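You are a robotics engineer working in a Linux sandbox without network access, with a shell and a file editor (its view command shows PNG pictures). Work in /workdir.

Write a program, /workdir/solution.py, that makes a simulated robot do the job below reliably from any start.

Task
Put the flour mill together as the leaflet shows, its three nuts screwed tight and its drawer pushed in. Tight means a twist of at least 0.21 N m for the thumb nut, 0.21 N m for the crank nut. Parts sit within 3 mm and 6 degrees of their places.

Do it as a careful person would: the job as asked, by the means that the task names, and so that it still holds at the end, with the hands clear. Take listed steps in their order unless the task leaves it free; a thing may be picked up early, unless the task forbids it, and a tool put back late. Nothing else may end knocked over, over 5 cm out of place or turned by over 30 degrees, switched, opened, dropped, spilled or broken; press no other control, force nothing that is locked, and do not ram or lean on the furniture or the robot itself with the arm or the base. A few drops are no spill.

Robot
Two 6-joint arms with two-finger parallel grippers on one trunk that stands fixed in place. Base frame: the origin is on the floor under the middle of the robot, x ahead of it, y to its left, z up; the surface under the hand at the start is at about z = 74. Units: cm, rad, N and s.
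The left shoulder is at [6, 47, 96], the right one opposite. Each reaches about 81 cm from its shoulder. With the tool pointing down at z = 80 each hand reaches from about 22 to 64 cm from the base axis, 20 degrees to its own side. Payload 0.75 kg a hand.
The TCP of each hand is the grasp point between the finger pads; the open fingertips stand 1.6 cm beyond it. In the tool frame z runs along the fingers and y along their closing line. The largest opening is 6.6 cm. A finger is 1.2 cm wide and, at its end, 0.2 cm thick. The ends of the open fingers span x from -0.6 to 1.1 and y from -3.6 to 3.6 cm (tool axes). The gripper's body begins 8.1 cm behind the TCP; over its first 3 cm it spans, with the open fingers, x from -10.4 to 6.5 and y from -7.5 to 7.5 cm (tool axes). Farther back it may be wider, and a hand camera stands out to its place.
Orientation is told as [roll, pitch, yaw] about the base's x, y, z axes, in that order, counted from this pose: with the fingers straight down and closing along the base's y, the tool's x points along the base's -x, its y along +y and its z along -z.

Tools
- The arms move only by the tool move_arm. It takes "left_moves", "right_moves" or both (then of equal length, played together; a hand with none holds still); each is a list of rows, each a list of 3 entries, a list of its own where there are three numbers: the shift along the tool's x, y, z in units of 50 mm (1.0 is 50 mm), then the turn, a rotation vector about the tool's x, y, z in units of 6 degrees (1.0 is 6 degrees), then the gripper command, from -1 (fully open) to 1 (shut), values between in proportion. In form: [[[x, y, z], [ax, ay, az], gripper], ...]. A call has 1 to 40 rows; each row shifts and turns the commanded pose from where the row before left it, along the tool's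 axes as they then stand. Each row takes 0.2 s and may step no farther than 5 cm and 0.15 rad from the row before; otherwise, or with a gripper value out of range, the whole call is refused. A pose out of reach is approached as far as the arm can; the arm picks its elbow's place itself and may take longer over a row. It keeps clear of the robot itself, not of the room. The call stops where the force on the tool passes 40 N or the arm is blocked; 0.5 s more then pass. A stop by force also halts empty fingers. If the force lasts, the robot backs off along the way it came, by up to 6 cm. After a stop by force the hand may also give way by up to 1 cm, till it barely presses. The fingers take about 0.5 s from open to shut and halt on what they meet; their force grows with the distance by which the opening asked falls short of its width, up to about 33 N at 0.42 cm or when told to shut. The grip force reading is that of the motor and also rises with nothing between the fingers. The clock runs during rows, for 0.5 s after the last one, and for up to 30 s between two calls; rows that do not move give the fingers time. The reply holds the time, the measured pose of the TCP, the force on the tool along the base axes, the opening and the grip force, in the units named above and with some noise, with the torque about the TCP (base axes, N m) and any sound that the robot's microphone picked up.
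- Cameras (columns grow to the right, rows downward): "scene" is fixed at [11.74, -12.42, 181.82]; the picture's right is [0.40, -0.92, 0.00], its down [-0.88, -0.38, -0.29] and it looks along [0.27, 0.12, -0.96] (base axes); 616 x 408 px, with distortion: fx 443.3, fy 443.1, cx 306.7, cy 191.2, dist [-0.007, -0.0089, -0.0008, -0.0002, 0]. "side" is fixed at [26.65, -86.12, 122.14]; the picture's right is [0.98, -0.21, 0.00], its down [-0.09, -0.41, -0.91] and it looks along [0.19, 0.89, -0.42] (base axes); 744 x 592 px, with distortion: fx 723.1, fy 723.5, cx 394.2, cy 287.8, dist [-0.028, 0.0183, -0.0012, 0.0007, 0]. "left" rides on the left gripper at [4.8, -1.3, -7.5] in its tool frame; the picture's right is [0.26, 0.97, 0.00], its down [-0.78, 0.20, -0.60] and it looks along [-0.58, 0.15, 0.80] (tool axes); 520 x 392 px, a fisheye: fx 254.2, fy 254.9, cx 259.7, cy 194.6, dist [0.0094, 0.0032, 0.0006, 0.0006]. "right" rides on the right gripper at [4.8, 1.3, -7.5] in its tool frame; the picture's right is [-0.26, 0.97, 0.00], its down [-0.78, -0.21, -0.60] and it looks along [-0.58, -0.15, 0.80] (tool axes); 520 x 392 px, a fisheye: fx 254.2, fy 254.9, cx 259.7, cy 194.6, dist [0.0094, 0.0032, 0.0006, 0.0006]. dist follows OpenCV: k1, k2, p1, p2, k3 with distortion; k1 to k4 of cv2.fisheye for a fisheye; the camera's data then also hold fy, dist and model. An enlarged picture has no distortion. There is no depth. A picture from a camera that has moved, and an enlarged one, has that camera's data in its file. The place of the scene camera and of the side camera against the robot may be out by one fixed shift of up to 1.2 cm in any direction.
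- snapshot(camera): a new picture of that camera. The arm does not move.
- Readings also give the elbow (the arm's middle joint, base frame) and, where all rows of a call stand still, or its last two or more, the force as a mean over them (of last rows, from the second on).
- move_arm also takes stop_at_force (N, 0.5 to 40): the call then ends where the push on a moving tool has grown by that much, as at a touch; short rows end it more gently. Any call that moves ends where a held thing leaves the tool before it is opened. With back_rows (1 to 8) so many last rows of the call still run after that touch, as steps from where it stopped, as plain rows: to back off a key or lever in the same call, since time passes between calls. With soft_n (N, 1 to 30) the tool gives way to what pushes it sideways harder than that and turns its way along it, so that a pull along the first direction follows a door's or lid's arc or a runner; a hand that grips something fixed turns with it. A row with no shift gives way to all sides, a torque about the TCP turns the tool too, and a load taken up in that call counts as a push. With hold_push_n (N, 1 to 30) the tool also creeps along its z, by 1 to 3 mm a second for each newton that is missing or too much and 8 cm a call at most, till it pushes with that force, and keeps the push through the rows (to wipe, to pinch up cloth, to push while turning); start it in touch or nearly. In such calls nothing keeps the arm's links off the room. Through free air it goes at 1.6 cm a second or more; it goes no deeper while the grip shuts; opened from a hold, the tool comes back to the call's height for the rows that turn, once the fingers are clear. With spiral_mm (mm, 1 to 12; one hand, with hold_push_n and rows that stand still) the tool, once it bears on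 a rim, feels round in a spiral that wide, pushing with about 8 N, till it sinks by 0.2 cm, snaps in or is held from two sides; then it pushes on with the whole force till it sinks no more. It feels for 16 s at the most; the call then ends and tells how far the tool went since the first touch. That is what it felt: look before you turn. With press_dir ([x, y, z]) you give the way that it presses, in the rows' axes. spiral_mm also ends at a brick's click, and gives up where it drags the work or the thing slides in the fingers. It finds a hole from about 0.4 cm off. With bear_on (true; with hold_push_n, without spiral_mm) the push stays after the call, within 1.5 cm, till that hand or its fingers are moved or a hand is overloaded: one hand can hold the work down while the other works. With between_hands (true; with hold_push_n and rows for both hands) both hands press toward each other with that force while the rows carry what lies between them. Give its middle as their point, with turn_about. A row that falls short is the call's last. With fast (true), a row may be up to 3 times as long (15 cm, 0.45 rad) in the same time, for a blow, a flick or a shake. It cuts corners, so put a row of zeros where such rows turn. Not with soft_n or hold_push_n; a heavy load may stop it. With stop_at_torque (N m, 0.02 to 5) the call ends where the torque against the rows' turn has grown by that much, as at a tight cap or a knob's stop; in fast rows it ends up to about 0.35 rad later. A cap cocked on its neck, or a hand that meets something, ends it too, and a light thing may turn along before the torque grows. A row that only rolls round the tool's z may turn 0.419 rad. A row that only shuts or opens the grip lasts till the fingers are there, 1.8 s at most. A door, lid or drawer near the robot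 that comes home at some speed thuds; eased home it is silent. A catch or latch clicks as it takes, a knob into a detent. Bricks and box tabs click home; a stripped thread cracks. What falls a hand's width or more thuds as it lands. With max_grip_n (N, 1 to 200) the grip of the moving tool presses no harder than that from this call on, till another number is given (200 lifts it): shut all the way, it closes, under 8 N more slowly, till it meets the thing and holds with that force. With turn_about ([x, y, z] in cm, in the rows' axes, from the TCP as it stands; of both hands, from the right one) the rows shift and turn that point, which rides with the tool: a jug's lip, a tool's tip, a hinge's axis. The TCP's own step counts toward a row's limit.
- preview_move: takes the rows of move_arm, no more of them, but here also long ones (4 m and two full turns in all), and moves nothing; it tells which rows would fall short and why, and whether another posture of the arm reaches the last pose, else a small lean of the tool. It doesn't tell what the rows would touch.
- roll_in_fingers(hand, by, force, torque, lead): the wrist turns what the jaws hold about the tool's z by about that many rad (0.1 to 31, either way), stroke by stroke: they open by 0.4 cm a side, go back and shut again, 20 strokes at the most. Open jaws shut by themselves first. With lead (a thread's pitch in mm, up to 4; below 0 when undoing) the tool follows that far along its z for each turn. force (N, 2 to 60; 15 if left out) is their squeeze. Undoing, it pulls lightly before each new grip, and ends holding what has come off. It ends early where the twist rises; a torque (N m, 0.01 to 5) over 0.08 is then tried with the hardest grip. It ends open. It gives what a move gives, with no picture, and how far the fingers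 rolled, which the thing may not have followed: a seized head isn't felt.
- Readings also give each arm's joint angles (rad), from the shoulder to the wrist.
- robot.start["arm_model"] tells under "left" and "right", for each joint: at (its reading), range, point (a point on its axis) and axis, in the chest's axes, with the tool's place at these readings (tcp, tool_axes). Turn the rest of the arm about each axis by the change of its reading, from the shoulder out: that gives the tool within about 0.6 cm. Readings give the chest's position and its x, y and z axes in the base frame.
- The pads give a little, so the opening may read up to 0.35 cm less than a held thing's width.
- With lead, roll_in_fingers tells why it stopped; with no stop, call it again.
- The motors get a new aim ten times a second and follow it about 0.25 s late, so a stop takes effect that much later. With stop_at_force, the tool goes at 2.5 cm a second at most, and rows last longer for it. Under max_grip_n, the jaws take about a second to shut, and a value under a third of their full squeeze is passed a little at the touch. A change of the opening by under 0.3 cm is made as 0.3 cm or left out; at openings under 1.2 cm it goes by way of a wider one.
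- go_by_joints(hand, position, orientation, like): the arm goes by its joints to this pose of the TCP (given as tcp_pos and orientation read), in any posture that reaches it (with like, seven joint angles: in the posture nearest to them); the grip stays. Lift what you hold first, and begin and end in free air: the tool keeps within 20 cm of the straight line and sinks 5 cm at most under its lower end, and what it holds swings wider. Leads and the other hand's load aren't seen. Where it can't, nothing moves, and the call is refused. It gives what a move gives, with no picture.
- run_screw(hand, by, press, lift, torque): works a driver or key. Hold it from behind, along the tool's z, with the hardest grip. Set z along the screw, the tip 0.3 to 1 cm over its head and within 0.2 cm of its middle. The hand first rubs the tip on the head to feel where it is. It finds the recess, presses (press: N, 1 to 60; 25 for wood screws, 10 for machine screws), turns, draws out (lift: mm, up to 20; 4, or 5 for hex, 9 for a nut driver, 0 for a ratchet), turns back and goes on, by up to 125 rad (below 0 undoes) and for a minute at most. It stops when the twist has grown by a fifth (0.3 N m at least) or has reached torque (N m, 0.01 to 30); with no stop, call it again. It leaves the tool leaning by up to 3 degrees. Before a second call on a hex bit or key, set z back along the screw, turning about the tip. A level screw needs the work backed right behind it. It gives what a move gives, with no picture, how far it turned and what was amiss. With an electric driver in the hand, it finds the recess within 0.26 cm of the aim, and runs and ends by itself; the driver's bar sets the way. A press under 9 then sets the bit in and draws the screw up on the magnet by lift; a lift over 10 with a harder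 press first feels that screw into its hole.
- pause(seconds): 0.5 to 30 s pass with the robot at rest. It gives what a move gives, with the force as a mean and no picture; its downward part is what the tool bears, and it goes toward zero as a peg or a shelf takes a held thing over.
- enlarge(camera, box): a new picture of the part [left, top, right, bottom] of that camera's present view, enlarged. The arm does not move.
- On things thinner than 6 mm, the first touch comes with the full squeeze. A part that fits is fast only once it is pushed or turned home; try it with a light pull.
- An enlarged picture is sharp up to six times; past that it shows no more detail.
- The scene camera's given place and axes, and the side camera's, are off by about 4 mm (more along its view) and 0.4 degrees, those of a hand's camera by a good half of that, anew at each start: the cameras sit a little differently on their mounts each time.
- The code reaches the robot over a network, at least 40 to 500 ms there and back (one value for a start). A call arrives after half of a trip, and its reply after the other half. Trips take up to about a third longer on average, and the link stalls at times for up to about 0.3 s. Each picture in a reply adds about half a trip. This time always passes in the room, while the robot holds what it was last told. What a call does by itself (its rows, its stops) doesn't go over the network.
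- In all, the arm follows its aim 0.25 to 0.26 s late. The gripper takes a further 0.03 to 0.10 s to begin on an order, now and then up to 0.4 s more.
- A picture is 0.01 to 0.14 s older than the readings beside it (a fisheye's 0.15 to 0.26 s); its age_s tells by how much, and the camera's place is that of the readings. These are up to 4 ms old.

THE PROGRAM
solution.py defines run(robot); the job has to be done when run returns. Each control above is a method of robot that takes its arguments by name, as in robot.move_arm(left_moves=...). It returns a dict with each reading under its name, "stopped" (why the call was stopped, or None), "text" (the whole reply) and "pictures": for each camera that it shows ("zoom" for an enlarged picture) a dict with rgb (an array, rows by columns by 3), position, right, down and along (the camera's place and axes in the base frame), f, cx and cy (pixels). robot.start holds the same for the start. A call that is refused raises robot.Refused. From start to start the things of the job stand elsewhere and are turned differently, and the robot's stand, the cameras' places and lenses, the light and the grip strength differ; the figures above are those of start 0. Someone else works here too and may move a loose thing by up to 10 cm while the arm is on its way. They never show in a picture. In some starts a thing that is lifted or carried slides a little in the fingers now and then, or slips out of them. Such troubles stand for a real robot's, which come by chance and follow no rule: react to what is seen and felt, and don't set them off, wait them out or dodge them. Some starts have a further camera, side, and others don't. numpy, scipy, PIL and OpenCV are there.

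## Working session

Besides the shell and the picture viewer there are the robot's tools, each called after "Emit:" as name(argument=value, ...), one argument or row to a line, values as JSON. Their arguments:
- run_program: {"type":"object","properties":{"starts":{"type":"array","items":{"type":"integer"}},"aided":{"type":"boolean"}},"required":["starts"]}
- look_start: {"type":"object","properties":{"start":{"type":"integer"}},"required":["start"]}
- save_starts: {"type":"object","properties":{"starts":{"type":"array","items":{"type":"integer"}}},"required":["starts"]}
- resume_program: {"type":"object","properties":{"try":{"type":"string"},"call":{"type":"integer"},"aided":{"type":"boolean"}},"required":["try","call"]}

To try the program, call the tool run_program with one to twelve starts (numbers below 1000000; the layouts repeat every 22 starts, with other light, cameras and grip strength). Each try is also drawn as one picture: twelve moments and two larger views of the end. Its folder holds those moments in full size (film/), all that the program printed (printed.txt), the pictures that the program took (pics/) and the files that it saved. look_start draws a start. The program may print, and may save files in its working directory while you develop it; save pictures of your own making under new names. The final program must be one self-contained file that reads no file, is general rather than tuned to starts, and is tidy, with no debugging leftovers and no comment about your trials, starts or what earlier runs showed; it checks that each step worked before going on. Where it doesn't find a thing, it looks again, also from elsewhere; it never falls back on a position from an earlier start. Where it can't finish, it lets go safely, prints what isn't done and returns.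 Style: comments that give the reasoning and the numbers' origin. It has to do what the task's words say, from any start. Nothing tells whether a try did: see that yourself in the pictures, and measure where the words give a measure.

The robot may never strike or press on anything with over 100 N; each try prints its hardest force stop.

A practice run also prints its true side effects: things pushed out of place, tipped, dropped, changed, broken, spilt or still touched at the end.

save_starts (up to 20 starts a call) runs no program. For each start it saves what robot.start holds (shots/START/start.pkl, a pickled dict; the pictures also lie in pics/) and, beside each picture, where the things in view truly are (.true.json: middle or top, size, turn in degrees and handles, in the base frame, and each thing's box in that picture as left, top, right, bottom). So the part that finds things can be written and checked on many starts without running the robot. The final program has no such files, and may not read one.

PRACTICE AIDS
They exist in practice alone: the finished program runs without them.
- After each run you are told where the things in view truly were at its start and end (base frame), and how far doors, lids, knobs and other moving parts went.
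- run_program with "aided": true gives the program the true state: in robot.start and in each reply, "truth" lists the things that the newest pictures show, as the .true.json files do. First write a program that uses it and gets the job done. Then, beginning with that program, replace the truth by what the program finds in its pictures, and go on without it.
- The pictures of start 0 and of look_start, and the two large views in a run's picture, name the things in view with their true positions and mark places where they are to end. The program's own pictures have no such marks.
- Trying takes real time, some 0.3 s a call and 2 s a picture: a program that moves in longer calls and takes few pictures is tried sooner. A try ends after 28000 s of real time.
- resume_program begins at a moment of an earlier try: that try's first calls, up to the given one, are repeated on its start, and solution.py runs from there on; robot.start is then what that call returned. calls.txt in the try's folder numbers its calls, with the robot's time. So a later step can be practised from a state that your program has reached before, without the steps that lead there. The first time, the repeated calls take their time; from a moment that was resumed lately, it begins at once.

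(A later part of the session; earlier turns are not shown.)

```bash
cd /workdir; cat src/10_math.py src/20_mesh.py src/30_vision.py
```

```text
import collections
import functools
import itertools
import math

import cv2
import numpy as np
from scipy.spatial import ConvexHull, cKDTree

# ---------------------------------------------------------------------------
# Poses: 4 x 4 matrices, in cm and rad
# ---------------------------------------------------------------------------

DEG = math.pi / 180
UP = np.array([0.0, 0.0, 1.0])
FINGERS_DOWN = np.diag([-1.0, 1.0, -1.0])  # the tool's axes at roll = pitch = yaw = 0
TABLE = 74.0                               # the table top's height, from the task


def norm(v):
    return float(np.linalg.norm(v))


def unit(v):
    v = np.asarray(v, float)
    return v / np.maximum(np.linalg.norm(v, axis=-1, keepdims=True), 1e-12)


def wrap(angle, period=2 * math.pi):
    return (angle + period / 2) % period - period / 2


def rot(vector):
    return cv2.Rodrigues(np.asarray(vector, float))[0]


def rot_vector(R):
    sine = np.array([R[2, 1] - R[1, 2], R[0, 2] - R[2, 0], R[1, 0] - R[0, 1]]) / 2
    cosine = (R[0, 0] + R[1, 1] + R[2, 2] - 1) / 2
    if cosine < -0.9:
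        return cv2.Rodrigues(np.ascontiguousarray(R[:3, :3]))[0].ravel()
    size = norm(sine)
    return sine if size < 1e-9 else sine * (math.atan2(size, cosine) / size)


def pose(place=(0, 0, 0), R=None):
    T = np.eye(4)
    T[:3, 3] = place
    if R is not None:
        T[:3, :3] = R
    return T


def flat(x, y, z, yaw=0.0):
    """The pose of something that stands upright."""
    return pose((x, y, z), rot((0, 0, yaw)))


def inverse(T):
    return pose(-T[:3, :3].T @ T[:3, 3], T[:3, :3].T)


def twist(six):
    """Shift and rotation vector as a pose."""
    return pose(six[:3], rot(six[3:]))


def untwist(T):
    return np.concatenate([T[:3, 3], rot_vector(T)])


def apply(T, points):
    return np.asarray(points, float) @ T[:3, :3].T + T[:3, 3]


def shifted(T, by):
    return pose(T[:3, 3] + by, T[:3, :3])


def between(A, B, share):
    """The pose that lies this share of the straight way from A to B."""
    turn = rot_vector(A[:3, :3].T @ B[:3, :3])
    return pose(A[:3, 3] + share * (B[:3, 3] - A[:3, 3]), A[:3, :3] @ rot(share * turn))


def yaw_of(T):
    return math.atan2(T[1, 0] - T[0, 1], T[0, 0] + T[1, 1])


def lean_of(T):
    return math.acos(min(1.0, max(-1.0, T[2, 2])))


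def tool_axes(heading, tilt, roll=0.0):
    """Fingers down, then swung out by `tilt` toward `heading`; they close level."""
    return rot((0, 0, heading)) @ rot((0, -tilt, 0)) @ FINGERS_DOWN @ rot((0, 0, roll))


def from_rpy(rpy):
    return rot((0, 0, rpy[2])) @ rot((0, rpy[1], 0)) @ rot((rpy[0], 0, 0)) @ FINGERS_DOWN


def to_rpy(R):
    R = R[:3, :3] @ FINGERS_DOWN
    return [math.atan2(R[2, 1], R[2, 2]), -math.asin(min(1.0, max(-1.0, R[2, 0]))),
            math.atan2(R[1, 0], R[0, 0])]



def adjoint(T):
    """Takes a twist in a child's axes to its parent's, T being the child's pose there."""
    (x, y, z), R = T[:3, 3], T[:3, :3]
    A = np.zeros((6, 6))
    A[:3, :3] = A[3:, 3:] = R
    A[:3, 3:] = np.array([[0, -z, y], [z, 0, -x], [-y, x, 0]]) @ R
    return A


def spun(T, angle):
    """The pose turned about its own z."""
    return T @ flat(0, 0, 0, angle)


def raised(T, by):
    return shifted(T, by * UP)


def sigmas(shift, turn):
    """Six standard deviations; each half is given as one number or three, the turns in degrees."""
    return np.concatenate([np.broadcast_to(shift, 3), np.broadcast_to(turn, 3) * DEG])


class Trouble(Exception):
    """A step cannot go on as it was planned."""

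# ---------------------------------------------------------------------------
# Meshes: what a thing hides, and which of its edges a camera can see
# ---------------------------------------------------------------------------

def circle(radius, x=0.0, y=0.0, n=32):
    """A polygon with the circle's mean radius, so that its outline has no bias."""
    a = np.arange(n) * 2 * math.pi / n
    radius = radius * (1 + math.pi ** 2 / (3 * n * n))
    return np.c_[x + radius * np.cos(a), y + radius * np.sin(a)]


def rectangle(width, depth, corner=0.0, x=0.0, y=0.0):
    points = []
    for k, (sx, sy) in enumerate(((1, 1), (-1, 1), (-1, -1), (1, -1))):
        for a in (k + np.linspace(0, 1, 5 if corner else 1)) * math.pi / 2:
            points.append((x + sx * (width / 2 - corner) + corner * math.cos(a),
                           y + sy * (depth / 2 - corner) + corner * math.sin(a)))
    return np.array(points)


def at_height(outline, z):
    return np.c_[outline, np.full(len(outline), float(z))]


class Mesh:
    """Triangles, and edges with the normals of the two faces that meet there."""

    def __init__(self):
        self.triangles = np.zeros((0, 3, 3))
        self.edges = np.zeros((0, 4, 3))   # start, end, normal, normal
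        self.crease = np.zeros(0, bool)    # shows also where it is not part of the outline

    def _add_edges(self, a, b, n0, n1, crease):
        keep = np.linalg.norm(a - b, axis=-1) > 1e-6
        self.edges = np.concatenate([self.edges, np.stack([a, b, n0, n1], -2)[keep]])
        self.crease = np.concatenate([self.crease, np.broadcast_to(crease, keep.shape)[keep]])

    def loft(self, rings, place=None, creases=True, edges=True):
        """A skin over counter-clockwise rings, listed from the underside up and over the top."""
        P = np.array(rings, float)
        if place is not None:
            P = apply(place, P)
        Q = np.roll(P, -1, 1)
        normal = unit(np.cross(Q[1:] - P[:-1], P[1:] - Q[:-1]))
        new = np.concatenate([np.stack([P[:-1], Q[:-1], Q[1:]], 2).reshape(-1, 3, 3),
                              np.stack([P[:-1], Q[1:], P[1:]], 2).reshape(-1, 3, 3)])
        area = np.linalg.norm(np.cross(new[:, 1] - new[:, 0], new[:, 2] - new[:, 0]), axis=1)
        self.triangles = np.concatenate([self.triangles, new[area > 1e-8]])
        if edges:
            for a, b, n0, n1 in ((P[1:-1], Q[1:-1], normal[:-1], normal[1:]),
                                 (P[:-1], P[1:], np.roll(normal, 1, 1), normal)):
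                sharp = (n0 * n1).sum(-1) < math.cos(32 * DEG)
                self._add_edges(a, b, n0, n1, sharp & creases)
        return self

    def lathe(self, profile, x=0.0, y=0.0, n=32, **how):
        """A turned part from its (radius, height) profile."""
        return self.loft([at_height(circle(r, x, y, n), z) for r, z in profile], **how)

    def prism(self, outline, low, high, bevel=0.0, **how):
        middle = outline.mean(0) + 0 * outline
        levels = [(outline, low), (outline, high)]
        if bevel:
            along = unit(np.roll(outline, -1, 0) - np.roll(outline, 1, 0))
            inner = outline - bevel * np.c_[along[:, 1], -along[:, 0]]
            levels = [(inner, low), (outline, low + bevel), (outline, high - bevel), (inner, high)]
        return self.loft([at_height(*level) for level in [(middle, low)] + levels + [(middle, high)]], **how)

    def lines(self, starts, ends, normal):
        """Edges that lie in a face with this normal."""
        normal = np.tile(np.asarray(normal, float), (len(starts), 1))
        self._add_edges(np.asarray(starts, float), np.asarray(ends, float), normal, normal, True)
        return self

    def mark(self, outline, z):
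        """The rim of a hole in a face that looks up."""
        rim = at_height(outline, z)
        return self.lines(rim, np.roll(rim, -1, 0), UP)

    def hull(self, points):
        """A convex lump that only hides things."""
        points = np.asarray(points, float)
        shell = ConvexHull(points)
        new = points[shell.simplices]
        inward = (np.cross(new[:, 1] - new[:, 0], new[:, 2] - new[:, 0]) * shell.equations[:, :3]).sum(1) < 0
        new[inward] = new[inward][:, ::-1]
        self.triangles = np.concatenate([self.triangles, new])
        return self

    def middle(self):
        return (self.triangles.min((0, 1)) + self.triangles.max((0, 1))) / 2

    def radius(self):
        return float(np.linalg.norm(self.triangles - self.middle, axis=-1).max())

    def cloud(self, spacing=0.6):
        """Points all over the surface, about this far apart."""
        points = []
        for a, b, c in self.triangles:
            n, m = (int(norm(side) / spacing * 1.5) + 2 for side in (b - a, c - a))
            u, v = (g.ravel() for g in np.meshgrid(np.linspace(0, 1, n), np.linspace(0, 1, m)))
            inside = u + v <= 1.001
            points.append(a + np.outer(u[inside], b - a) + np.outer(v[inside], c - a))
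        points = np.concatenate(points)
        return points[np.unique(np.round(points / spacing), axis=0, return_index=True)[1]]


# ---------------------------------------------------------------------------
# Pictures: finding a mesh's edges in them
# ---------------------------------------------------------------------------

class Picture:
    """One picture with its lens. Points are given in the camera's own axes."""

    def __init__(self, data):
        self.rgb = np.asarray(data["rgb"])[..., :3]
        self.height, self.width = self.rgb.shape[:2]
        self.f, self.fy = data["f"], data.get("fy", data["f"])
        self.centre = np.array([data["cx"], data["cy"]])
        self.model, self.dist = data.get("model"), data.get("dist")
        u, _, v = np.linalg.svd(np.array([data["right"], data["down"], data["along"]], float).T)
        self.told = pose(data["position"], u @ v)
        # The root evens out the contrast of black and of bright parts.
        self.tone = np.sqrt(self.rgb.astype(np.float32) + 12)
        self._blurred, self._fields = {}, {}

    def project(self, points):
        x, y, z = np.moveaxis(np.asarray(points, float), -1, 0)
        k = self.dist
        if self.model == "fisheye":
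            r = np.maximum(np.hypot(x, y), 1e-9)
            t = np.arctan2(r, z)
            scale = t * (1 + k[0] * t ** 2 + k[1] * t ** 4 + k[2] * t ** 6 + k[3] * t ** 8) / r
            x, y = x * scale, y * scale
        else:
            z = np.maximum(z, 1e-3)
            x, y = x / z, y / z
            if k is not None:
                r2 = np.minimum(x * x + y * y, 1.5)
                g = 1 + k[0] * r2 + k[1] * r2 ** 2 + k[4] * r2 ** 3
                x, y = (x * g + 2 * k[2] * x * y + k[3] * (r2 + 2 * x * x),
                        y * g + k[2] * (r2 + 2 * y * y) + 2 * k[3] * x * y)
        return np.stack([self.f * x, self.fy * y], -1) + self.centre

    def ray(self, pixels):
        pixels = np.asarray(pixels, float)
        aim = pixels
        for _ in range(6):
            x, y = np.moveaxis((aim - self.centre) / (self.f, self.fy), -1, 0)
            if self.model == "fisheye":
                t = np.maximum(np.hypot(x, y), 1e-9)
                ray = np.stack([x * np.sin(t) / t, y * np.sin(t) / t, np.cos(t)], -1)
            else:
                ray = unit(np.stack([x, y, np.ones_like(x)], -1))
            aim = aim + pixels - self.project(ray)
        return ray

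    def holds(self, pixels, margin=3):
        inside = ((pixels >= margin) & (pixels <= (self.width - 1 - margin, self.height - 1 - margin))).all(-1)
        if self.model == "fisheye":  # beyond 64 degrees lies the lens's dark rim
            inside &= np.linalg.norm(pixels - self.centre, axis=-1) < 1.12 * self.f
        return inside

    def blurred(self, sigma):
        if sigma not in self._blurred:
            self._blurred[sigma] = cv2.GaussianBlur(self.tone, (0, 0), sigma)
        return self._blurred[sigma]

    def fields(self, shrink):
        """For eight directions, how clearly an edge runs across each at each pixel (0 to 1)."""
        if shrink not in self._fields:
            size = (self.width // shrink, self.height // shrink)
            small = cv2.resize(self.tone[:size[1] * shrink, :size[0] * shrink], size, interpolation=cv2.INTER_AREA)
            small = cv2.GaussianBlur(small, (0, 0), 0.8)
            gx, gy = cv2.Sobel(small, cv2.CV_32F, 1, 0, scale=1 / 8), cv2.Sobel(small, cv2.CV_32F, 0, 1, scale=1 / 8)
            xx, xy, yy = (gx * gx).mean(2), (gx * gy).mean(2), (gy * gy).mean(2)
            power = xx + yy + 1e-9
            strength = power / (power + 0.01 + 2 * np.median(power))
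            layers = []
            for a in np.arange(8) * math.pi / 8:
                share = (xx * math.cos(a) ** 2 + xy * math.sin(2 * a) + yy * math.sin(a) ** 2) / power
                layer = strength * share ** 6
                # What is as strong all around is texture, not an edge.
                layers.append(cv2.GaussianBlur(layer, (0, 0), 0.7) - 0.7 * cv2.blur(layer, (11, 11)))
            self._fields[shrink] = layers
        return self._fields[shrink]

    def edges_across(self, pixels, normals, reach):
        """Along each normal: the offsets of the picture's edges, and their clearness (0 if none)."""
        stride = max(1.0, reach / 14)
        steps = np.arange(-int(reach / stride) - 2, int(reach / stride) + 3) * stride
        tangents = np.c_[-normals[:, 1], normals[:, 0]]
        grid = (pixels[:, None, None] + steps[None, :, None, None] * normals[:, None, None]
                + (np.arange(-2, 3) * 1.5 * stride ** 0.5)[None, None, :, None] * tangents[:, None, None])
        grid = grid.astype(np.float32).reshape(len(pixels), -1, 2)
        strip = cv2.remap(self.blurred(round(0.7 * stride, 1)), grid, None, cv2.INTER_LINEAR,
                          borderMode=cv2.BORDER_REPLICATE).reshape(len(pixels), len(steps), 5, 3)
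        profile = strip.mean(2)
        across = np.linalg.norm(profile[:, 2:] - profile[:, :-2], axis=-1) / 2
        along = np.linalg.norm(strip[:, 1:-1, 3:].sum(2) - strip[:, 1:-1, :2].sum(2), axis=-1) / 9
        before, here, after = across[:, :-2], across[:, 1:-1], across[:, 2:]
        floor = max(0.05, 2.5 * np.quantile(across, 0.3))
        peak = (here >= before) & (here > after) & (here > floor) & (here > 1.8 * along[:, 1:-1] * stride ** 0.5)
        offsets = steps[2:-2] + stride * 0.5 * (before - after) / np.minimum(before - 2 * here + after, -1e-6)
        return np.where(peak, offsets, 0.0), np.where(peak, here ** 2 / (here ** 2 + 6 * floor ** 2), 0.0)


def hidden(points, triangles, slack=0.12):
    """Which points lie behind one of the triangles; all in the camera's axes."""
    normal = np.cross(triangles[:, 1] - triangles[:, 0], triangles[:, 2] - triangles[:, 0])
    level = (normal * triangles[:, 0]).sum(1)
    facing = (level < 0) & (triangles[:, :, 2].max(1) > 0.5)
    triangles, normal, level = triangles[facing], normal[facing], level[facing]
    result = np.zeros(len(points), bool)
    if not len(points) or not len(triangles):
        return result
    spots = (points[:, :2] / points[:, 2:]).astype(np.float32)
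    corners = (triangles[:, :, :2] / np.maximum(triangles[:, :, 2:], 1e-3)).astype(np.float32)
    low, high = corners.min(1), corners.max(1)
    near = np.flatnonzero((high >= spots.min(0)).all(1) & (low <= spots.max(0)).all(1))
    x, y = spots[:, :1], spots[:, 1:]
    i, j = np.nonzero((x >= low[near, 0]) & (x <= high[near, 0]) & (y >= low[near, 1]) & (y <= high[near, 1]))
    j = near[j]
    sides = np.cross(triangles, np.roll(triangles, -1, 1))
    inside = (np.einsum("nk,nsk->ns", points[i], sides[j]) < 0).all(1)
    i, j = i[inside], j[inside]
    share = level[j] / np.minimum((normal[j] * points[i]).sum(1), -1e-12)
    result[i[(1 - share) * np.linalg.norm(points[i], axis=1) > slack]] = True
    return result


def outline(picture, mesh, T, screens=None, spacing=6.0, most=700, margin=3):
    """Points on the mesh's visible edges, with the edges' directions, in the mesh's own axes.

    T is the mesh's pose in the camera's axes, `screens` are other things' triangles there.
    """
    a, b, n0, n1 = np.moveaxis(mesh.edges, 1, 0)
    sight = unit(inverse(T)[:3, 3] - (a + b) / 2)
    f0, f1 = (n0 * sight).sum(1), (n1 * sight).sum(1)
    shown = (f0 * f1 < 0) | (mesh.crease & (np.minimum(f0, f1) > 0.03))
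    a, b = a[shown], b[shown]
    ends = apply(T, np.stack([a, b]))
    length = np.linalg.norm(unit(ends[0]) - unit(ends[1]), axis=1) * picture.f
    total = np.cumsum(length)
    if not len(total) or total[-1] < spacing:
        return np.zeros((0, 3)), np.zeros((0, 3))
    marks = np.arange(spacing / 2, total[-1], spacing)
    k = np.searchsorted(total, marks)
    points = b[k] + ((total[k] - marks) / length[k])[:, None] * (a[k] - b[k])
    seen = apply(T, points)
    keep = np.flatnonzero((seen[:, 2] > 1.0) & picture.holds(picture.project(seen), margin))
    if len(keep) > 2 * most:
        keep = keep[np.linspace(0, len(keep) - 1, 2 * most).astype(int)]
    own = apply(T, mesh.triangles)
    keep = keep[~hidden(seen[keep], own if screens is None else np.concatenate([own, screens]))]
    return points[keep], unit(b[k] - a[k])[keep]


def in_picture(picture, T, points, directions):
    """The points' pixels, and their edges' normals there."""
    pixels = picture.project(apply(T, points))
    along = unit(picture.project(apply(T, points + 0.01 * directions)) - pixels)
    return pixels, np.c_[-along[:, 1], along[:, 0]]


def slide_scores(picture, pixels, normals, reach, shrink):
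    """How well the edges match for each shift of up to `reach` pixels, in steps of `shrink`."""
    layers = picture.fields(shrink)
    height, width = layers[0].shape
    n = int(reach / shrink) + 1
    scores = np.zeros((2 * n + 1, 2 * n + 1), np.float32)
    kinds = np.round(np.arctan2(normals[:, 1], normals[:, 0]) * 8 / math.pi).astype(int) % 8
    for (x, y), kind in zip(np.round((pixels + 0.5) / shrink - 0.5).astype(int).tolist(), kinds.tolist()):
        x0, x1, y0, y1 = max(x - n, 0), min(x + n + 1, width), max(y - n, 0), min(y + n + 1, height)
        if x0 < x1 and y0 < y1:
            scores[y0 - y + n:y1 - y + n, x0 - x + n:x1 - x + n] += layers[kind][y0:y1, x0:x1]
    return scores / max(len(pixels), 1), np.arange(-n, n + 1) * float(shrink)


def pixel_slopes(picture, T, points, normals):
    """How far each point moves along its normal in the picture for a twist of the mesh."""
    seen = apply(T, points)
    pixels = picture.project(seen)
    slope = np.stack([((picture.project(seen + 1e-3 * T[:3, k]) - pixels) * normals).sum(1)
                      for k in range(3)], 1) / 1e-3
    return np.c_[slope, np.cross(points, slope)]


def snap(offsets, clearness, moved, sigma):
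    """For each point the likely offset of its edge in the picture, and how sure that match is."""
    weights = clearness * np.exp(-0.5 * ((offsets - moved[:, None]) / sigma) ** 2)
    total = weights.sum(1)
    return (weights * offsets).sum(1) / np.maximum(total, 1e-9), total / (total + 0.15)
```

```bash
cd /workdir; cat src/40_shapes.py src/45_belief.py
```

```text
# ---------------------------------------------------------------------------
# Shapes. The sizes (cm) were measured in enlarged pictures of the kit and of
# the hand. A part's origin is on its axis, at its foot.
# ---------------------------------------------------------------------------

STUD_X, STUD_TOP, PLATE_TOP = 5.6, 19.0, 6.8
CRANK_ARM = 9.55


def base_mesh():
    """The studs stand on the x axis; the drawer's opening faces -y."""
    mesh = Mesh().prism(rectangle(17, 12.4, 0.4), 0, 1.2, bevel=0.12, creases=False)
    mesh.prism(rectangle(15, 11.2, 0.4), 5.8, PLATE_TOP)
    mesh.prism(rectangle(6.1, 0.8, y=4.8), 1.2, 5.8, edges=False)
    for side in (-1, 1):
        mesh.prism(rectangle(3.96, 10.4, x=side * 5.02), 1.2, 5.8)
        mesh.lathe([(0.3, PLATE_TOP), (0.3, STUD_TOP - 0.2), (0.17, STUD_TOP), (0, STUD_TOP)],
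                   side * STUD_X, n=20, creases=False)
        mesh.mark(rectangle(1.75, 0.6, y=side * 1.78), PLATE_TOP)
    return mesh.mark(circle(0.83), PLATE_TOP)


def bushing_mesh():
    return Mesh().lathe([(0.53, 0), (0.745, 0), (0.8, 0.055), (0.8, 1.05), (1.3, 1.05), (1.3, 1.82),
                         (1.22, 1.9), (0.61, 1.9), (0.53, 1.82), (0.53, 0)])


def spindle_mesh():
    mesh = Mesh().lathe([(0, 0), (0.4, 0), (0.5, 0.1), (0.5, 1.8), (1.0, 1.8), (1.0, 2.37), (0, 2.37)], n=24)
    mesh.prism(rectangle(1.1, 1.1), 2.37, 4.8)
    mesh.lathe([(0.495, 4.8), (0.495, 12.6), (0, 12.6)], n=24)
    mesh.prism(rectangle(0.62, 0.62), 12.6, 14.37)
    return mesh.lathe([(0.29, 14.37), (0.29, 15.3), (0.17, 15.5), (0, 15.5)], n=20, creases=False)


def burr_mesh():
    """The cone's flutes are smoothed over."""
    mesh = Mesh().lathe([(0.7, 0), (1.97, 0), (2.08, 0.4), (1.48, 1.93), (1.2, 2.15)], creases=False)
    return mesh.lathe([(1.21, 2.15), (1.2, 2.15), (1.2, 3.2), (0.7, 3.2)]).mark(rectangle(1.165, 1.165), 3.2)


def housing_mesh():
    middle, end = 2.72, 1.15
    a = math.acos((middle - end) / STUD_X)
    arcs = [(STUD_X, end, np.linspace(-a, a, 9)), (0, middle, np.linspace(a, math.pi - a, 5))]
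    half = np.concatenate([np.c_[x + r * np.cos(t), r * np.sin(t)] for x, r, t in arcs])
    flange = np.concatenate([half, -half])
    bore = 2.25 * unit(flange)
    mesh = Mesh().loft([at_height(*level) for level in ((bore, 0), (flange, 0), (flange, 0.76), (bore, 0.76))])
    mesh.lathe([(2.9, 0.76), (2.9, 4.6), (2.28, 4.6), (2.28, 0)], n=40)
    for side in (-1, 1):
        mesh.mark(circle(0.37, side * STUD_X, n=20), 0.76)
    return mesh


def hopper_mesh():
    return Mesh().lathe([(1.85, 0), (2.2, 0), (2.2, 0.68), (2.68, 0.68), (2.68, 2.3), (4.4, 4.7), (4.4, 5.3),
                         (4.15, 5.3), (4.15, 4.8), (1.85, 1.7), (1.85, 0)], n=48)


def spacer_mesh():
    return Mesh().lathe([(0.35, 0), (0.8, 0), (0.8, 8.8), (0.35, 8.8), (0.35, 0)], n=24)


def bridge_mesh():
    mesh = Mesh().prism(rectangle(13.8, 3, 0.5), 0, 1)
    for x, r in ((-STUD_X, 0.355), (0, 0.83), (STUD_X, 0.355)):
        mesh.mark(circle(r, x, n=24), 1)
    return mesh


def crank_mesh():
    """The hub is at the origin, the knob on the x axis."""
    mesh = Mesh().lathe([(0, 0), (1.08, 0), (1.08, 1.8), (0, 1.8)]).mark(rectangle(0.72, 0.72), 1.8)
    mesh.prism(rectangle(CRANK_ARM - 1.2, 1.3, x=CRANK_ARM / 2 + 0.1), 1.15, 1.69)
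    mesh.lathe([(0, 0), (0.875, 0), (0.875, 1.8), (0, 1.8)], CRANK_ARM, n=24)
    return mesh.lathe([(0.65, 1.8), (0.93, 3.04), (1.3, 4.03), (1.3, 5.14), (1.09, 5.41), (0.65, 5.8), (0, 5.8)],
                      CRANK_ARM, n=24, creases=False)


def thumb_nut_mesh():
    return Mesh().lathe([(0.33, 0), (0.77, 0), (0.77, 0.5), (1.4, 0.5), (1.4, 1.42), (1.32, 1.5),
                         (0.41, 1.5), (0.33, 1.42), (0.33, 0)])


def crank_nut_mesh():
    a = np.arange(48) * 2 * math.pi / 48
    star = (1.5 - 0.058 * (1 - np.cos(8 * a)))[:, None] * np.c_[np.cos(a), np.sin(a)]
    mesh = Mesh().lathe([(0, 0), (0.885, 0), (0.885, 1.38)])
    return mesh.loft([at_height(star * k, z) for k, z in
                      ((0, 1.38), (1, 1.38), (1, 2.4), (0.92, 2.52), (0.35, 2.7), (0, 2.7))], creases=False)


def drawer_mesh():
    """The knob points along -y; the origin is under the middle of the whole length."""
    outer, inner = rectangle(5.8, 9.09, y=1.505), rectangle(4.86, 8.62, y=1.27)
    mesh = Mesh().loft([at_height(*level) for level in
                        ((0 * outer, 0), (outer, 0), (outer, 4.19), (inner, 4.19), (inner, 0.49), (0 * inner, 0.49))])
    mesh.prism(rectangle(6.8, 0.77, y=-3.425), 0, 4.4)
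    return mesh.lathe([(0.48, 0), (0.48, 0.9), (1.0, 1.17), (1.0, 2.22), (0, 2.22)], n=24,
                      place=pose((0, -3.81, 2.4), rot((math.pi / 2, 0, 0))))


def board_mesh():
    return Mesh().prism(rectangle(25, 22, 0.4), 0, 2.0, bevel=0.1, creases=False)


# A finger's cross sections: z, least x, greatest x, and its back's distance from half the gap.
FINGER = [(-8.1, -1.86, 1.98, 2.58), (-6.0, -1.82, 1.95, 2.56), (-5.75, -2.35, 2.42, 2.56),
          (-5.3, -2.58, 2.69, 2.65), (-4.8, -2.42, 2.76, 2.56), (-4.0, -2.13, 2.01, 2.42),
          (-3.0, -1.77, 1.75, 2.19), (-2.0, -1.415, 1.554, 1.748), (1.554, -0.133, 0.847, 0.185)]
TIP, PAD_X, WIDEST = 1.554, 0.33, 6.6


@functools.lru_cache(40)
def finger_mesh(gap, edges_from=-9.0):
    """Both fingers. Their inner faces fall back by 1 in 10 from the tips and have a three-cornered window."""
    mesh = Mesh()
    for side in (1, -1):
        def face(z):
            return side * (gap / 2 - 0.01 + 0.1 * (TIP - max(z, -6.0)))
        rings = []
        for z, a, b, back in FINGER:
            low, high = sorted((face(z), side * (gap / 2 + back)))
            rings.append(at_height(np.array([(b, high), (a, high), (a, low), (b, low)]), z))
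        mesh.loft([0 * rings[0] + rings[0].mean(0)] + rings + [0 * rings[-1] + rings[-1].mean(0)], creases=False)
        mesh.lines([(0.236, face(-0.19), -0.19)] * 2, [(-0.408, face(-2), -2), (0.579, face(-2), -2)], (0, -side, 0))
    keep = mesh.edges[:, :2, 2].min(1) > edges_from
    mesh.edges, mesh.crease = mesh.edges[keep], mesh.crease[keep]
    return mesh


@functools.lru_cache(40)
def finger_cloud(gap):
    return finger_mesh(gap).cloud(0.45)


def block(xs, ys, zs):
    return [(x, y, z) for x in xs for y in ys for z in zs]


def palm_mesh(camera_y):
    """The rail, the motor, the camera on its stick and the bracket opposite it."""
    return (Mesh().hull(block((-2.6, 2.9), (-7.5, 7.5), (-11, -8.1)))
            .hull(block((-3, 2.5), (-2.6, 2.6), (-20, -11)))
            .hull(block((4.4, 6.6), (camera_y - 1.2, camera_y + 1.2), (-9.3, -6.7)))
            .hull(block((2.9, 4.4), (camera_y - 0.5, camera_y + 0.5), (-9.3, -8.1)))
            .hull(block((-10.6, -6), (-2.4, 2.4), (-14, -8.9)) + block((-3,), (-1.5, 1.5), (-13, -11))))
# ---------------------------------------------------------------------------
# Belief: one Kalman filter over the poses of parts and cameras and over the
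# arms' hidden errors. Whatever a picture shows thus also improves the rest.
# ---------------------------------------------------------------------------

class Belief:
    def __init__(self):
        self.cov = np.zeros((0, 0))
        self.owners = []

    def add(self, owner, spread):
        index = np.arange(len(self.cov), len(self.cov) + len(spread))
        self.cov = np.pad(self.cov, (0, len(spread)))
        self.cov[index, index] = np.square(spread)
        self.owners.append((owner, index))
        return index

    def forget(self, index, spread):
        self.cov[index] = self.cov[:, index] = 0
        self.cov[index, index] = np.square(spread)

    def update(self, slopes, surprise, noise):
        shared = self.cov @ slopes.T
        gain = np.linalg.solve(slopes @ shared + noise, shared.T).T
        self.cov = self.cov - gain @ shared.T
        self.cov = (self.cov + self.cov.T) / 2
        change = gain @ surprise
        for owner, index in self.owners:
            owner.nudge(change[index])


class Frame:
    """An uncertain pose that rides on its parent, or stands in the room."""

    def __init__(self, belief, parent, local, spread):
        self.belief, self.parent, self.local = belief, parent, local
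        self.index = belief.add(self, spread)

    @property
    def pose(self):
        return self.parent.pose @ self.local if self.parent else self.local

    def slopes(self):
        """The twist of this frame for each of the belief's errors."""
        if self.parent:
            J = adjoint(inverse(self.local)) @ self.parent.slopes()
        else:
            J = np.zeros((6, len(self.belief.cov)))
        J[:, self.index] += np.eye(6)
        return J

    def seen_from(self, other):
        """This frame's pose in the other's axes, and its slopes."""
        T = inverse(other.pose) @ self.pose
        return T, self.slopes() - adjoint(inverse(T)) @ other.slopes()

    def nudge(self, change):
        self.local = self.local @ twist(change)

    def loosen(self, spread, about=None):
        """Allow for an unseen move; its spread may be given in the axes of another pose."""
        A = np.eye(6) if about is None else adjoint(inverse(self.pose) @ about)
        self.belief.cov[np.ix_(self.index, self.index)] += A @ np.diag(np.square(spread)) @ A.T

    def reset(self, parent, local, spread):
        self.parent, self.local = parent, local
        self.belief.forget(self.index, spread)

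    def hang_on(self, parent):
        """From now on ride on this parent, or stand in the room."""
        self.local, J = self.seen_from(parent) if parent else (self.pose, self.slopes())
        self.parent = parent
        A = np.eye(len(self.belief.cov))
        A[self.index] = J
        self.belief.cov = A @ self.belief.cov @ A.T

    def settle(self, local, spread):
        """Take in that the frame is known to have this pose in its parent's axes."""
        J = np.zeros((6, len(self.belief.cov)))
        J[:, self.index] = np.eye(6)
        self.belief.update(J, untwist(inverse(self.local) @ local), np.diag(np.square(spread)))
```

```bash
cd /workdir; cat src/50_arm.py src/60_world.py
```

```text
# ---------------------------------------------------------------------------
# An arm. Its angles here are: waist (azimuth), upper arm (from the vertical),
# elbow's bend, forearm's roll, wrist's bend and the tool's roll.
# ---------------------------------------------------------------------------

# Links, the upper arm's crook and the joints' ranges are those of robot.start["arm_model"].
LINKS, CROOK = np.array([30.585, 30.0, 19.973]), 0.197
# Elbow and wrist keep a little bent: stretched out they could not take up the sag.
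LEAST = np.array([-2.9, -1.5, 0.25, -2.9, 0.25, -2.95])
MOST = np.array([2.9, 1.38, 2.8, 2.9, 2.13, 2.95])
# A joint stops short of its aim by its sag and its friction (rad, and rad per N m of weight).
SAG = np.array([0, 2.03, 1.65, 8.0, 2.0, 0]) / 1000
STICK = np.array([2.5, 4.6, 3.5, 2.3, 3.0, 2.3]) / 1000
STICK_BY_LOAD = np.array([0, 1.0, 0.55, 0, 0, 0]) / 1000
STIFFNESS = np.array([43, 265, 227, 10.4, 37, 10.4])       # N m per rad, from how the tool yields
# The hidden error: joint offsets, flex under weight, link lengths, shoulder, tool, and a rest
# that changes with the posture.
HIDDEN = np.concatenate([np.array([1.2, 0.8, 0.8, 2.5, 2.5, 3.0]) * DEG, [0.0005, 0.002, 0.005], [0.15, 0.15],
                         sigmas(0.4, 0.3), sigmas(0.04, 0.12), sigmas(0.07, 0.15)])


LATTICE = np.array(list(itertools.product(range(-3, 4), repeat=3)), float)


def turn_y(a):
    c, s = math.cos(a), math.sin(a)
    return np.array([[c, 0, s], [0, 1, 0], [-s, 0, c]])


def turn_z(a):
    c, s = math.cos(a), math.sin(a)
    return np.array([[c, -s, 0], [s, c, 0], [0, 0, 1]])


def chain(q, links=LINKS):
    """Seen from the shoulder: the tool's pose, and a point on each joint and its axis."""
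    waist = turn_z(q[0])
    forearm = waist @ turn_y(q[1] + q[2])
    rolled = forearm @ turn_z(q[3])
    R = rolled @ turn_y(q[4]) @ turn_z(q[5])
    elbow = links[0] * (waist @ turn_y(q[1]))[:, 2]
    wrist = elbow + links[1] * forearm[:, 2]
    return (pose(wrist + links[2] * R[:, 2], R), np.array([0 * UP, 0 * UP, elbow, wrist, wrist, wrist]),
            np.array([UP, waist[:, 1], waist[:, 1], forearm[:, 2], rolled[:, 1], R[:, 2]]))


def unchain(T, links=LINKS):
    """The angles for a pose seen from the shoulder, and how far it lies out of reach."""
    x, y, z = T[:3, 3] - links[2] * T[:3, 2]
    span = math.sqrt(x * x + y * y + z * z)
    bend = math.acos(min(1.0, max(-1.0, (span ** 2 - links[0] ** 2 - links[1] ** 2) / (2 * links[0] * links[1]))))
    upper = math.atan2(math.hypot(x, y), z) - math.atan2(links[1] * math.sin(bend), links[0] + links[1] * math.cos(bend))
    waist = math.atan2(y, x)
    R = (turn_z(waist) @ turn_y(upper + bend)).T @ T[:3, :3]
    q = [waist, upper, bend, math.atan2(R[1, 2], R[0, 2]), math.atan2(math.hypot(R[0, 2], R[1, 2]), R[2, 2]),
         math.atan2(R[2, 1], -R[2, 0])]
    return np.array(q), max(0.0, span - links[0] - links[1])


def joint_slopes(q, point=(0, 0, 0)):
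    """How each joint moves a point of the tool and turns the tool, in the room's axes."""
    T, points, axes = chain(q)
    return np.concatenate([np.cross(axes, apply(T, point) - points).T, axes.T])


def weight_torques(q):
    """N m on each joint from upper arm, forearm and hand, taken as three point masses (kg)."""
    T, points, axes = chain(q)
    torques = np.zeros(6)
    for mass, place, n in ((0.93, 0.74 * points[2], 2), (1.14, 0.47 * points[2] + 0.53 * points[3], 4),
                           (0.96, apply(T, (-2, 0, -10)), 6)):
        lever = place - points[:n]
        torques[:n] += 0.0981 * mass * (lever[:, 0] * axes[:n, 1] - lever[:, 1] * axes[:n, 0])
    return torques


def play(q):
    """The least and the most by which the commands can lead the joints without moving them."""
    torques = weight_torques(q)
    friction = STICK + STICK_BY_LOAD * np.abs(torques)
    return -SAG * torques - friction, -SAG * torques + friction


def link_mesh(q):
    """Upper arm and forearm as square beams, seen from the shoulder."""
    _, points, axes = chain(q)
    mesh = Mesh()
    for a, b in ((points[1], points[2]), (points[2], points[3])):
        across = np.array([axes[1], np.cross(unit(b - a), axes[1])])
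        mesh.hull([end + 4 * np.array(corner) @ across for end in (a, b + 4 * unit(b - a))
                   for corner in itertools.product((-1, 1), repeat=2)])
    return mesh


class Arm:
    """Knows where its tool truly is, and drives it there in spite of sag and friction."""

    def __init__(self, robot, belief, side):
        self.robot, self.belief, self.side = robot, belief, side
        self.sign = 1 if side == "left" else -1
        self.shoulder = np.array([6.0, 47.0 * self.sign, 96.0])
        self.hidden = np.zeros(len(HIDDEN))
        self.index = belief.add(self, HIDDEN)
        self.q = None
        self.take(robot.start)
        self.aim = self.q.copy()          # the angles that the motors aim at, as far as they can be told
        self.opening = WIDEST
        self.held = None
        self.moving = False
        self.palm = palm_mesh(-1.3 * self.sign)
        self.palm_cloud = self.palm.cloud(0.8)

    # --- what is known

    def take(self, reply):
        self.reply = reply
        self.gap = reply[self.side + "_finger_gap"]
        self.read(pose(reply[self.side + "_tcp_pos"], from_rpy(reply[self.side + "_orientation"])))

    def read(self, told):
        q = unchain(shifted(told, -self.shoulder))[0]
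        if self.q is not None:  # the farther the arm goes, the less of the unexplained error stays
            keep = math.exp(-norm(q - self.q) ** 1.5 / 0.5)
            rest, cov = self.index[-6:], self.belief.cov
            self.hidden[-6:] *= keep
            cov[rest] *= keep
            cov[:, rest] *= keep
            cov[rest, rest] += (1 - keep ** 2) * HIDDEN[-6:] ** 2
        self.q, self._pose = q, None

    def nudge(self, change):
        self.hidden += change
        self._pose = None

    def loosen(self, spread):
        self.belief.cov[self.index[-6:], self.index[-6:]] += np.square(spread)

    def _errors(self, q):
        h = self.hidden
        bent = h[:6].copy()
        bent[[1, 2, 4]] += h[6:9] * (weight_torques(q)[[1, 2, 4]] - (9, 5, 0))
        return bent, LINKS + (h[9], h[10], 0), pose(self.shoulder) @ twist(h[11:17]), twist(h[17:23] + h[23:])

    def pose_at(self, q):
        bent, links, shoulder, tool = self._errors(q)
        return shoulder @ chain(q + bent, links)[0] @ tool

    @property
    def pose(self):
        if self._pose is None:
            self._pose = self.pose_at(self.q)
        return self._pose

    def slopes(self):
        T, points, _ = chain(self.q + self.hidden[:6])
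        back = T[:3, :3].T
        joints = np.kron(np.eye(2), back) @ joint_slopes(self.q + self.hidden[:6])
        links = np.pad(back @ unit([points[2], points[3] - points[2]]).T, ((0, 3), (0, 0)))
        J = np.zeros((6, len(self.belief.cov)))
        J[:, self.index] = np.hstack([joints, joints[:, [1, 2, 4]] * (weight_torques(self.q)[[1, 2, 4]] - (9, 5, 0)),
                                      links, adjoint(inverse(T)), np.eye(6), np.eye(6)])
        return J

    def angles_for(self, T, slack=0.0):
        """The readings at which the tool truly has this pose, or None if they are out of range."""
        q = unchain(shifted(T, -self.shoulder))[0]
        bent, links, shoulder, tool = self._errors(q)
        q, beyond = unchain(inverse(shoulder) @ T @ inverse(tool), links)
        q = q - self._errors(q - bent)[0]
        return None if beyond or (q < LEAST - slack).any() or (q > MOST + slack).any() else q

    def need(self, T):
        q = self.angles_for(T, 0.09)
        if q is None:
            raise Trouble(f"a pose is out of the {self.side} arm's reach")
        return q

    # --- moving

    def row(self, shift=(0, 0, 0), turn=(0, 0, 0)):
        return [[float(v) / 5 for v in shift], [float(v) / (6 * DEG) for v in turn],
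                float(np.clip(1 - 2 * self.opening / WIDEST, -1, 1))]

    def rows_to(self, aims):
        rows, here = [], chain(self.aim)[0]
        for aim in aims:
            goal = chain(aim)[0]
            whole = untwist(inverse(here) @ goal)
            for left in range(int(max(norm(whole[:3]) / 4.8, norm(whole[3:]) / 0.145)) + 1, 0, -1):
                step = between(here, goal, 1 / left)
                rows.append(self.row(*untwist(inverse(here) @ step).reshape(2, 3)))
                here = step
        self.aim = np.array(aims[-1])
        return rows

    def aims_for(self, path):
        """The commands that bring the joints along these angles; a joint that is to stay keeps its own."""
        aims, aim, before = [], self.aim, self.q
        for q in path:
            least, most = play(q)
            aim, before = np.where(q > before, q + most, np.where(q < before, q + least, aim)), q
            aims.append(aim)
        return aims

    def send(self, rows, **options):
        self.moving = True
        for first in range(0, len(rows), 40):
            self.take(self.robot.move_arm(**{self.side + "_moves": rows[first:first + 40]}, **options))
            if self.reply["stopped"]:
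                self.rest()
                raise Trouble(f"the {self.side} arm was stopped: {self.reply['stopped']}")

    def settle(self):
        """A picture is up to 0.26 s older than its readings, so the arm has to have stood for that long."""
        if self.moving:
            self.moving = False
            self.take(self.robot.pause(seconds=0.5))
            self.loosen(sigmas(0.02, 0.05))

    def learn(self, before, expected, share):
        """In free air, joints that end elsewhere than expected tell where their motors truly aim."""
        self.aim = self.aim + share * (expected != before) * (self.q - expected)
        self.aim = np.clip(self.aim, *(self.q + edge for edge in play(self.q)))

    def follow(self, path, free=True, push=None, point=(0, 0, 0)):
        """Go along a list of angles, and push with this force (N, in the room's axes) at a point of the tool."""
        before, aims = self.q, self.aims_for(path)
        if push is not None:
            aims = [aim + push @ joint_slopes(q, point)[:3] / 100 / STIFFNESS for aim, q in zip(aims, path)]
        self.send(self.rows_to(aims))
        if free:
            self.learn(before, path[-1], 0.9)

    def rest(self):
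        """Command the pose at which the arm stands, after a call that left its command unknown."""
        self.aim = self.q + np.mean(play(self.q), 0)
        T = shifted(chain(self.aim)[0], self.shoulder)
        a = self.aim * (-self.sign, 1, 1, -self.sign, 1, -self.sign)
        self.take(self.robot.go_by_joints(hand=self.side, position=T[:3, 3].tolist(), orientation=to_rpy(T),
                                          like=[a[0], a[1] - CROOK, 0.0, a[2] + CROOK, a[3], a[4], a[5]]))

    def line(self, goal, step=1.0, start=None):
        """The angles along the straight way to a pose, `step` cm to a row."""
        start = self.pose if start is None else start
        whole = untwist(inverse(start) @ goal)
        n = int(max(norm(whole[:3]) / step, norm(whole[3:]) / (0.05 * step))) + 1
        return [self.need(between(start, goal, k / n)) for k in range(1, n + 1)]

    def miss(self, goal, point):
        """How far a point of the tool, and the tool's axes, are from the goal; in the room's axes."""
        return np.concatenate([apply(goal, point) - apply(self.pose, point),
                               rot_vector(goal[:3, :3] @ self.pose[:3, :3].T)])

    def shift_rows(self, steps):
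        """Rows that shift the command by these steps in the room, and do not turn it."""
        T = chain(self.aim)[0]
        self.aim = unchain(shifted(T, np.sum(steps, 0)))[0]
        return [self.row(step @ T[:3, :3]) for step in np.asarray(steps, float)]

    def inch(self, way, point, free=True):
        """Move a point of the tool a short way, to about 0.3 mm.

        The robot takes turns of the tool in steps of 0.01 rad, which throws the joints off by a
        millimetre or two. So this only shifts the command, by what the joints' friction calls for.
        Returns how far the point has stayed behind.
        """
        before, start = self.q, apply(self.pose, point)
        least, most = play(before)
        J = joint_slopes(before, point)[:3]
        by_shift = np.linalg.inv(joint_slopes(self.aim))[:, :3]
        best = np.array(way, float)
        for reach in (0.25, 0.12, 0.06, 0.03, 0.012):
            trials = best + reach * LATTICE
            aims = self.aim + trials @ by_shift.T
            ends = np.clip(before, aims - most, aims - least)
            cost = (np.square(((ends - before) @ J.T - way) * (1, 1, 0.35)).sum(1)
                    + 0.002 * np.square(trials - way).sum(1))
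            best, expected = trials[cost.argmin()], ends[cost.argmin()]
        n = int(norm(best) / 0.4) + 1
        self.send(self.shift_rows([best / n] * n))
        if free:
            self.learn(before, expected, 0.6)
        return start + J @ (expected - before) - apply(self.pose, point)

    def grip(self, opening, **options):
        self.opening = min(opening, WIDEST)
        self.send([self.row()] * 2, **options)
# ---------------------------------------------------------------------------
# Seeing: fitting the shapes to pictures, and keeping track of everything
# ---------------------------------------------------------------------------

def search(picture, points, directions, T, root):
    """The twist, within the prior whose root is given, at which the edges match the picture best.

    All shifts in the picture are tried at once, for a few steps along the two ways in which the
    prior changes the outline most.
    """
    pixels, normals = in_picture(picture, T, points, directions)
    flow = np.stack([pixel_slopes(picture, T, points, np.tile(axis, (len(points), 1))) @ root
                     for axis in np.eye(2)], 1)
    shift = flow.mean(0)
    spread = shift @ shift.T + np.eye(2)
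    _, size, modes = np.linalg.svd(np.einsum("nk,nkj->nj", normals, flow - shift), full_matrices=False)
    size /= math.sqrt(len(points))
    reach = min(3.5 * math.sqrt(np.linalg.eigvalsh(spread)[1]), 0.6 * picture.width)
    if reach < 5 and size[0] < 1.5:
        return np.zeros(6), 1
    shrink = int(np.clip(max(reach / 30, size[0] / 4, size[1] / 2) + 1, 1, max(1, pixels.std(0).min() / 6)))
    counts = [min(int(2.5 * s / (2.0 * shrink) + 0.5), most) for s, most in zip(size, (7, 2))]
    few = slice(None, None, len(points) // 200 + 1)
    best = -np.inf, None
    for a, b in itertools.product(*[np.linspace(-2.5, 2.5, 2 * n + 1) if n else (0,) for n in counts]):
        trial, turned = in_picture(picture, T @ twist(root @ (a * modes[0] + b * modes[1])), points, directions)
        trial += pixels.mean(0) - trial.mean(0)
        scores, steps = slide_scores(picture, trial[few], turned[few], reach, shrink)
        grid = np.stack(np.meshgrid(steps, steps), -1)
        scores = scores - 0.003 * (a * a + b * b + (grid @ np.linalg.inv(spread) * grid).sum(-1))
        if scores.max() > best[0]:
            best = scores.max(), trial + grid.reshape(-1, 2)[scores.argmax()]
    x = np.zeros(6)
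    A = flow.reshape(-1, 6) / (shrink * math.sqrt(len(points) / 20))
    for _ in range(3):
        rest = best[1] - picture.project(apply(T @ twist(root @ x), points))
        x += np.linalg.solve(A.T @ A + np.eye(6), A.T @ rest.ravel() / (shrink * math.sqrt(len(points) / 20)) - x)
    return root @ x, shrink


Match = collections.namedtuple("Match", "twist slopes surprise support oddness count")


def fit(picture, mesh, T, prior, screens):
    """Fit a mesh, expected at T in the camera's axes. None if too little of it is in view."""
    root = np.linalg.cholesky(prior + np.diag(sigmas(0.003, 0.01) ** 2))
    scale = picture.f / norm(apply(T, mesh.middle))          # pixels to the cm
    spacing = float(np.clip(0.1 * scale, 2.0, 5.0))
    points, directions = outline(picture, mesh, T, screens, spacing)
    if len(points) < 20:
        return None
    x, shrink = search(picture, points, directions, T, root)
    fine = max(0.8, 0.012 * scale)                           # the shapes are good to about 0.12 mm
    stiffness = np.linalg.inv(root @ root.T)
    for sigma in np.geomspace(max(2.0 * shrink, 2.2 * fine), fine, 4):
        start = T @ twist(x)
        points, directions = outline(picture, mesh, start, screens, spacing)
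        if len(points) < 20:
            return None
        pixels, normals = in_picture(picture, start, points, directions)
        offsets, clearness = picture.edges_across(pixels, normals, max(4.0, 3 * sigma))
        J, change = pixel_slopes(picture, start, points, normals), np.zeros(6)
        for _ in range(4):
            found, sure = snap(offsets, clearness, J @ change, sigma)
            # Neighbours err alike: all points together count as 30 independent ones at most.
            weights = sure * min(0.3, 30 / (sure.sum() + 1e-9)) / min(sigma, 2 * fine) ** 2
            H, g = J.T @ (J * weights[:, None]), J.T @ (weights * found)
            change = np.linalg.solve(H + stiffness, g - stiffness @ x)
        before, x = x, untwist(twist(x) @ twist(change))
    values, vectors = np.linalg.eigh(root.T @ H @ root)
    values = np.sqrt(np.maximum(values, 1e-9))
    A = (vectors * values).T @ np.linalg.inv(root)
    surprise = A @ (x - change) + (vectors / values).T @ root.T @ g
    return Match(x, A, surprise, float(sure.mean()), math.sqrt(x @ stiffness @ x), len(points))


def merit(match):
    """The share of the edges that were found, less a toll for a pose that is far from the expected one."""
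    return match.support - 0.03 * max(0.0, match.oddness - 3.5)


class Thing(Frame):
    def __init__(self, belief, kind, mesh):
        super().__init__(belief, None, np.eye(4), np.ones(6))
        self.kind, self.mesh, self.cloud = kind, mesh, mesh.cloud(0.45)
        self.known = False


class Camera(Frame):
    def __init__(self, belief, name, data, arm=None):
        self.name, self.lens, self.arm = name, Picture(data), arm
        if arm:
            self.told = inverse(shifted(chain(arm.q)[0], arm.shoulder)) @ self.lens.told
            super().__init__(belief, arm, self.told, sigmas((0.16, 0.16, 0.3), 0.25))
        else:
            super().__init__(belief, None, self.lens.told, sigmas((0.6, 0.6, 0.9), 0.45))


ON_TABLE = sigmas((0.02, 0.02, 0.01), (0.05, 0.05, 0.1))


class World:
    def __init__(self, robot):
        self.robot, self.belief = robot, Belief()
        self.arms = [Arm(robot, self.belief, side) for side in ("left", "right")]
        self.cameras = {name: Camera(self.belief, name, data, next((a for a in self.arms if a.side == name), None))
                        for name, data in robot.start["pictures"].items()}
        self.things = []

    def add(self, kind, mesh):
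        self.things.append(Thing(self.belief, kind, mesh))
        return self.things[-1]

    def other(self, arm):
        return self.arms[arm is self.arms[0]]

    def shoot(self, name, points=None, border=0.0):
        """A new picture; given points in the room, an enlargement of where they are (None if out of view)."""
        camera = self.cameras[name]
        lens = camera.lens
        for arm in self.arms:
            arm.settle()
        if points is None:
            data = self.robot.snapshot(camera=name)["pictures"][name]
        else:
            seen = apply(inverse(camera.pose), points)
            pixels = lens.project(seen)
            inside = (seen[:, 2] > 0) & lens.holds(pixels, 0)
            if inside.sum() < 5:
                return None
            pad = border * lens.f / np.linalg.norm(seen[inside], axis=1).min() + 2
            low, high = pixels[inside].min(0) - pad, pixels[inside].max(0) + pad
            half = np.maximum((high - low) / 2, lens.height / 12)   # sharp up to six times
            box = np.clip([(low + high) / 2 - half, (low + high) / 2 + half], 0, (lens.width, lens.height))
            if lens.model == "fisheye" and half.max() > 150:  # hardly larger than the whole picture
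                return self.shoot(name)
            data = self.robot.enlarge(camera=name, box=[int(round(v)) for v in box.ravel()])["pictures"]["zoom"]
        picture = Picture(data)
        picture.camera = camera
        if camera.arm:
            camera.arm.read(picture.told @ inverse(camera.told))
        return picture

    def screens(self, camera, thing):
        """The triangles of all that may hide the thing, in the camera's axes."""
        view = inverse(camera.pose)
        middle = apply(view @ thing.pose, thing.mesh.middle)
        pieces = [(t.mesh, t.pose) for t in self.things if t.known and t is not thing]
        for arm in self.arms:
            pieces.append((finger_mesh(round(arm.gap, 2)), arm.pose))
            if arm is not camera.arm:
                pieces += [(arm.palm, arm.pose), (link_mesh(arm.q), pose(arm.shoulder))]
        triangles = [np.zeros((0, 3, 3))]
        for mesh, T in pieces:
            centre = apply(view @ T, mesh.middle)
            share = np.clip(centre @ middle / (middle @ middle), 0, 1)
            if norm(centre - share * middle) < mesh.radius + thing.mesh.radius + 2:
                triangles.append(apply(view @ T, mesh.triangles))
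        return np.concatenate(triangles)

    def match(self, picture, thing, wider=None):
        T, J = thing.seen_from(picture.camera)
        prior = J @ self.belief.cov @ J.T
        if wider is not None:
            prior = prior + np.diag(np.square(wider))
        return fit(picture, thing.mesh, T, prior, self.screens(picture.camera, thing))

    def see(self, picture, thing, moves=()):
        """Take in what the picture shows of the thing. False if it is not there, None if out of view.

        `moves` are spreads, ever wider, by which it may have moved unseen. One of them is taken
        where it explains the picture clearly better.
        """
        best, moved = self.match(picture, thing) if picture else None, None
        if best is None:
            return None
        for spread in moves:
            other = self.match(picture, thing, spread)
            if other and merit(other) > merit(best) + 0.05:
                best, moved = other, spread
        if merit(best) < 0.36:
            return False
        if moved is not None:
            thing.loosen(moved)
        self.belief.update(best.slopes @ thing.seen_from(picture.camera)[1], best.surprise, np.eye(6))
        thing.support = best.support
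        return True

    def close_up(self, name, *things, border=0.8):
        return self.shoot(name, np.concatenate([apply(t.pose, t.cloud[::5]) for t in things]), border)

    def look(self, name, thing, moves=(), border=0.8):
        return self.see(self.close_up(name, thing, border=border), thing, moves)

    def set_camera(self, arm):
        """Learn how the hand's camera sits on its mount from where it sees the fingers."""
        camera = self.cameras[arm.side]
        for opening in (WIDEST, 3.0):
            arm.grip(opening)
            picture = self.shoot(arm.side, apply(arm.pose, block((-1, 1.3), (-opening / 2 - 0.7, opening / 2 + 0.7), (-1.5, 1.6))))
            T = inverse(camera.local)
            J = np.zeros((6, len(self.belief.cov)))
            J[:, camera.index] = -adjoint(camera.local)
            match = fit(picture, finger_mesh(round(arm.gap, 2), -2.5), T, J @ self.belief.cov @ J.T, None)
            if match and match.support > 0.3:
                self.belief.update(match.slopes @ J, match.surprise, np.eye(6))
```

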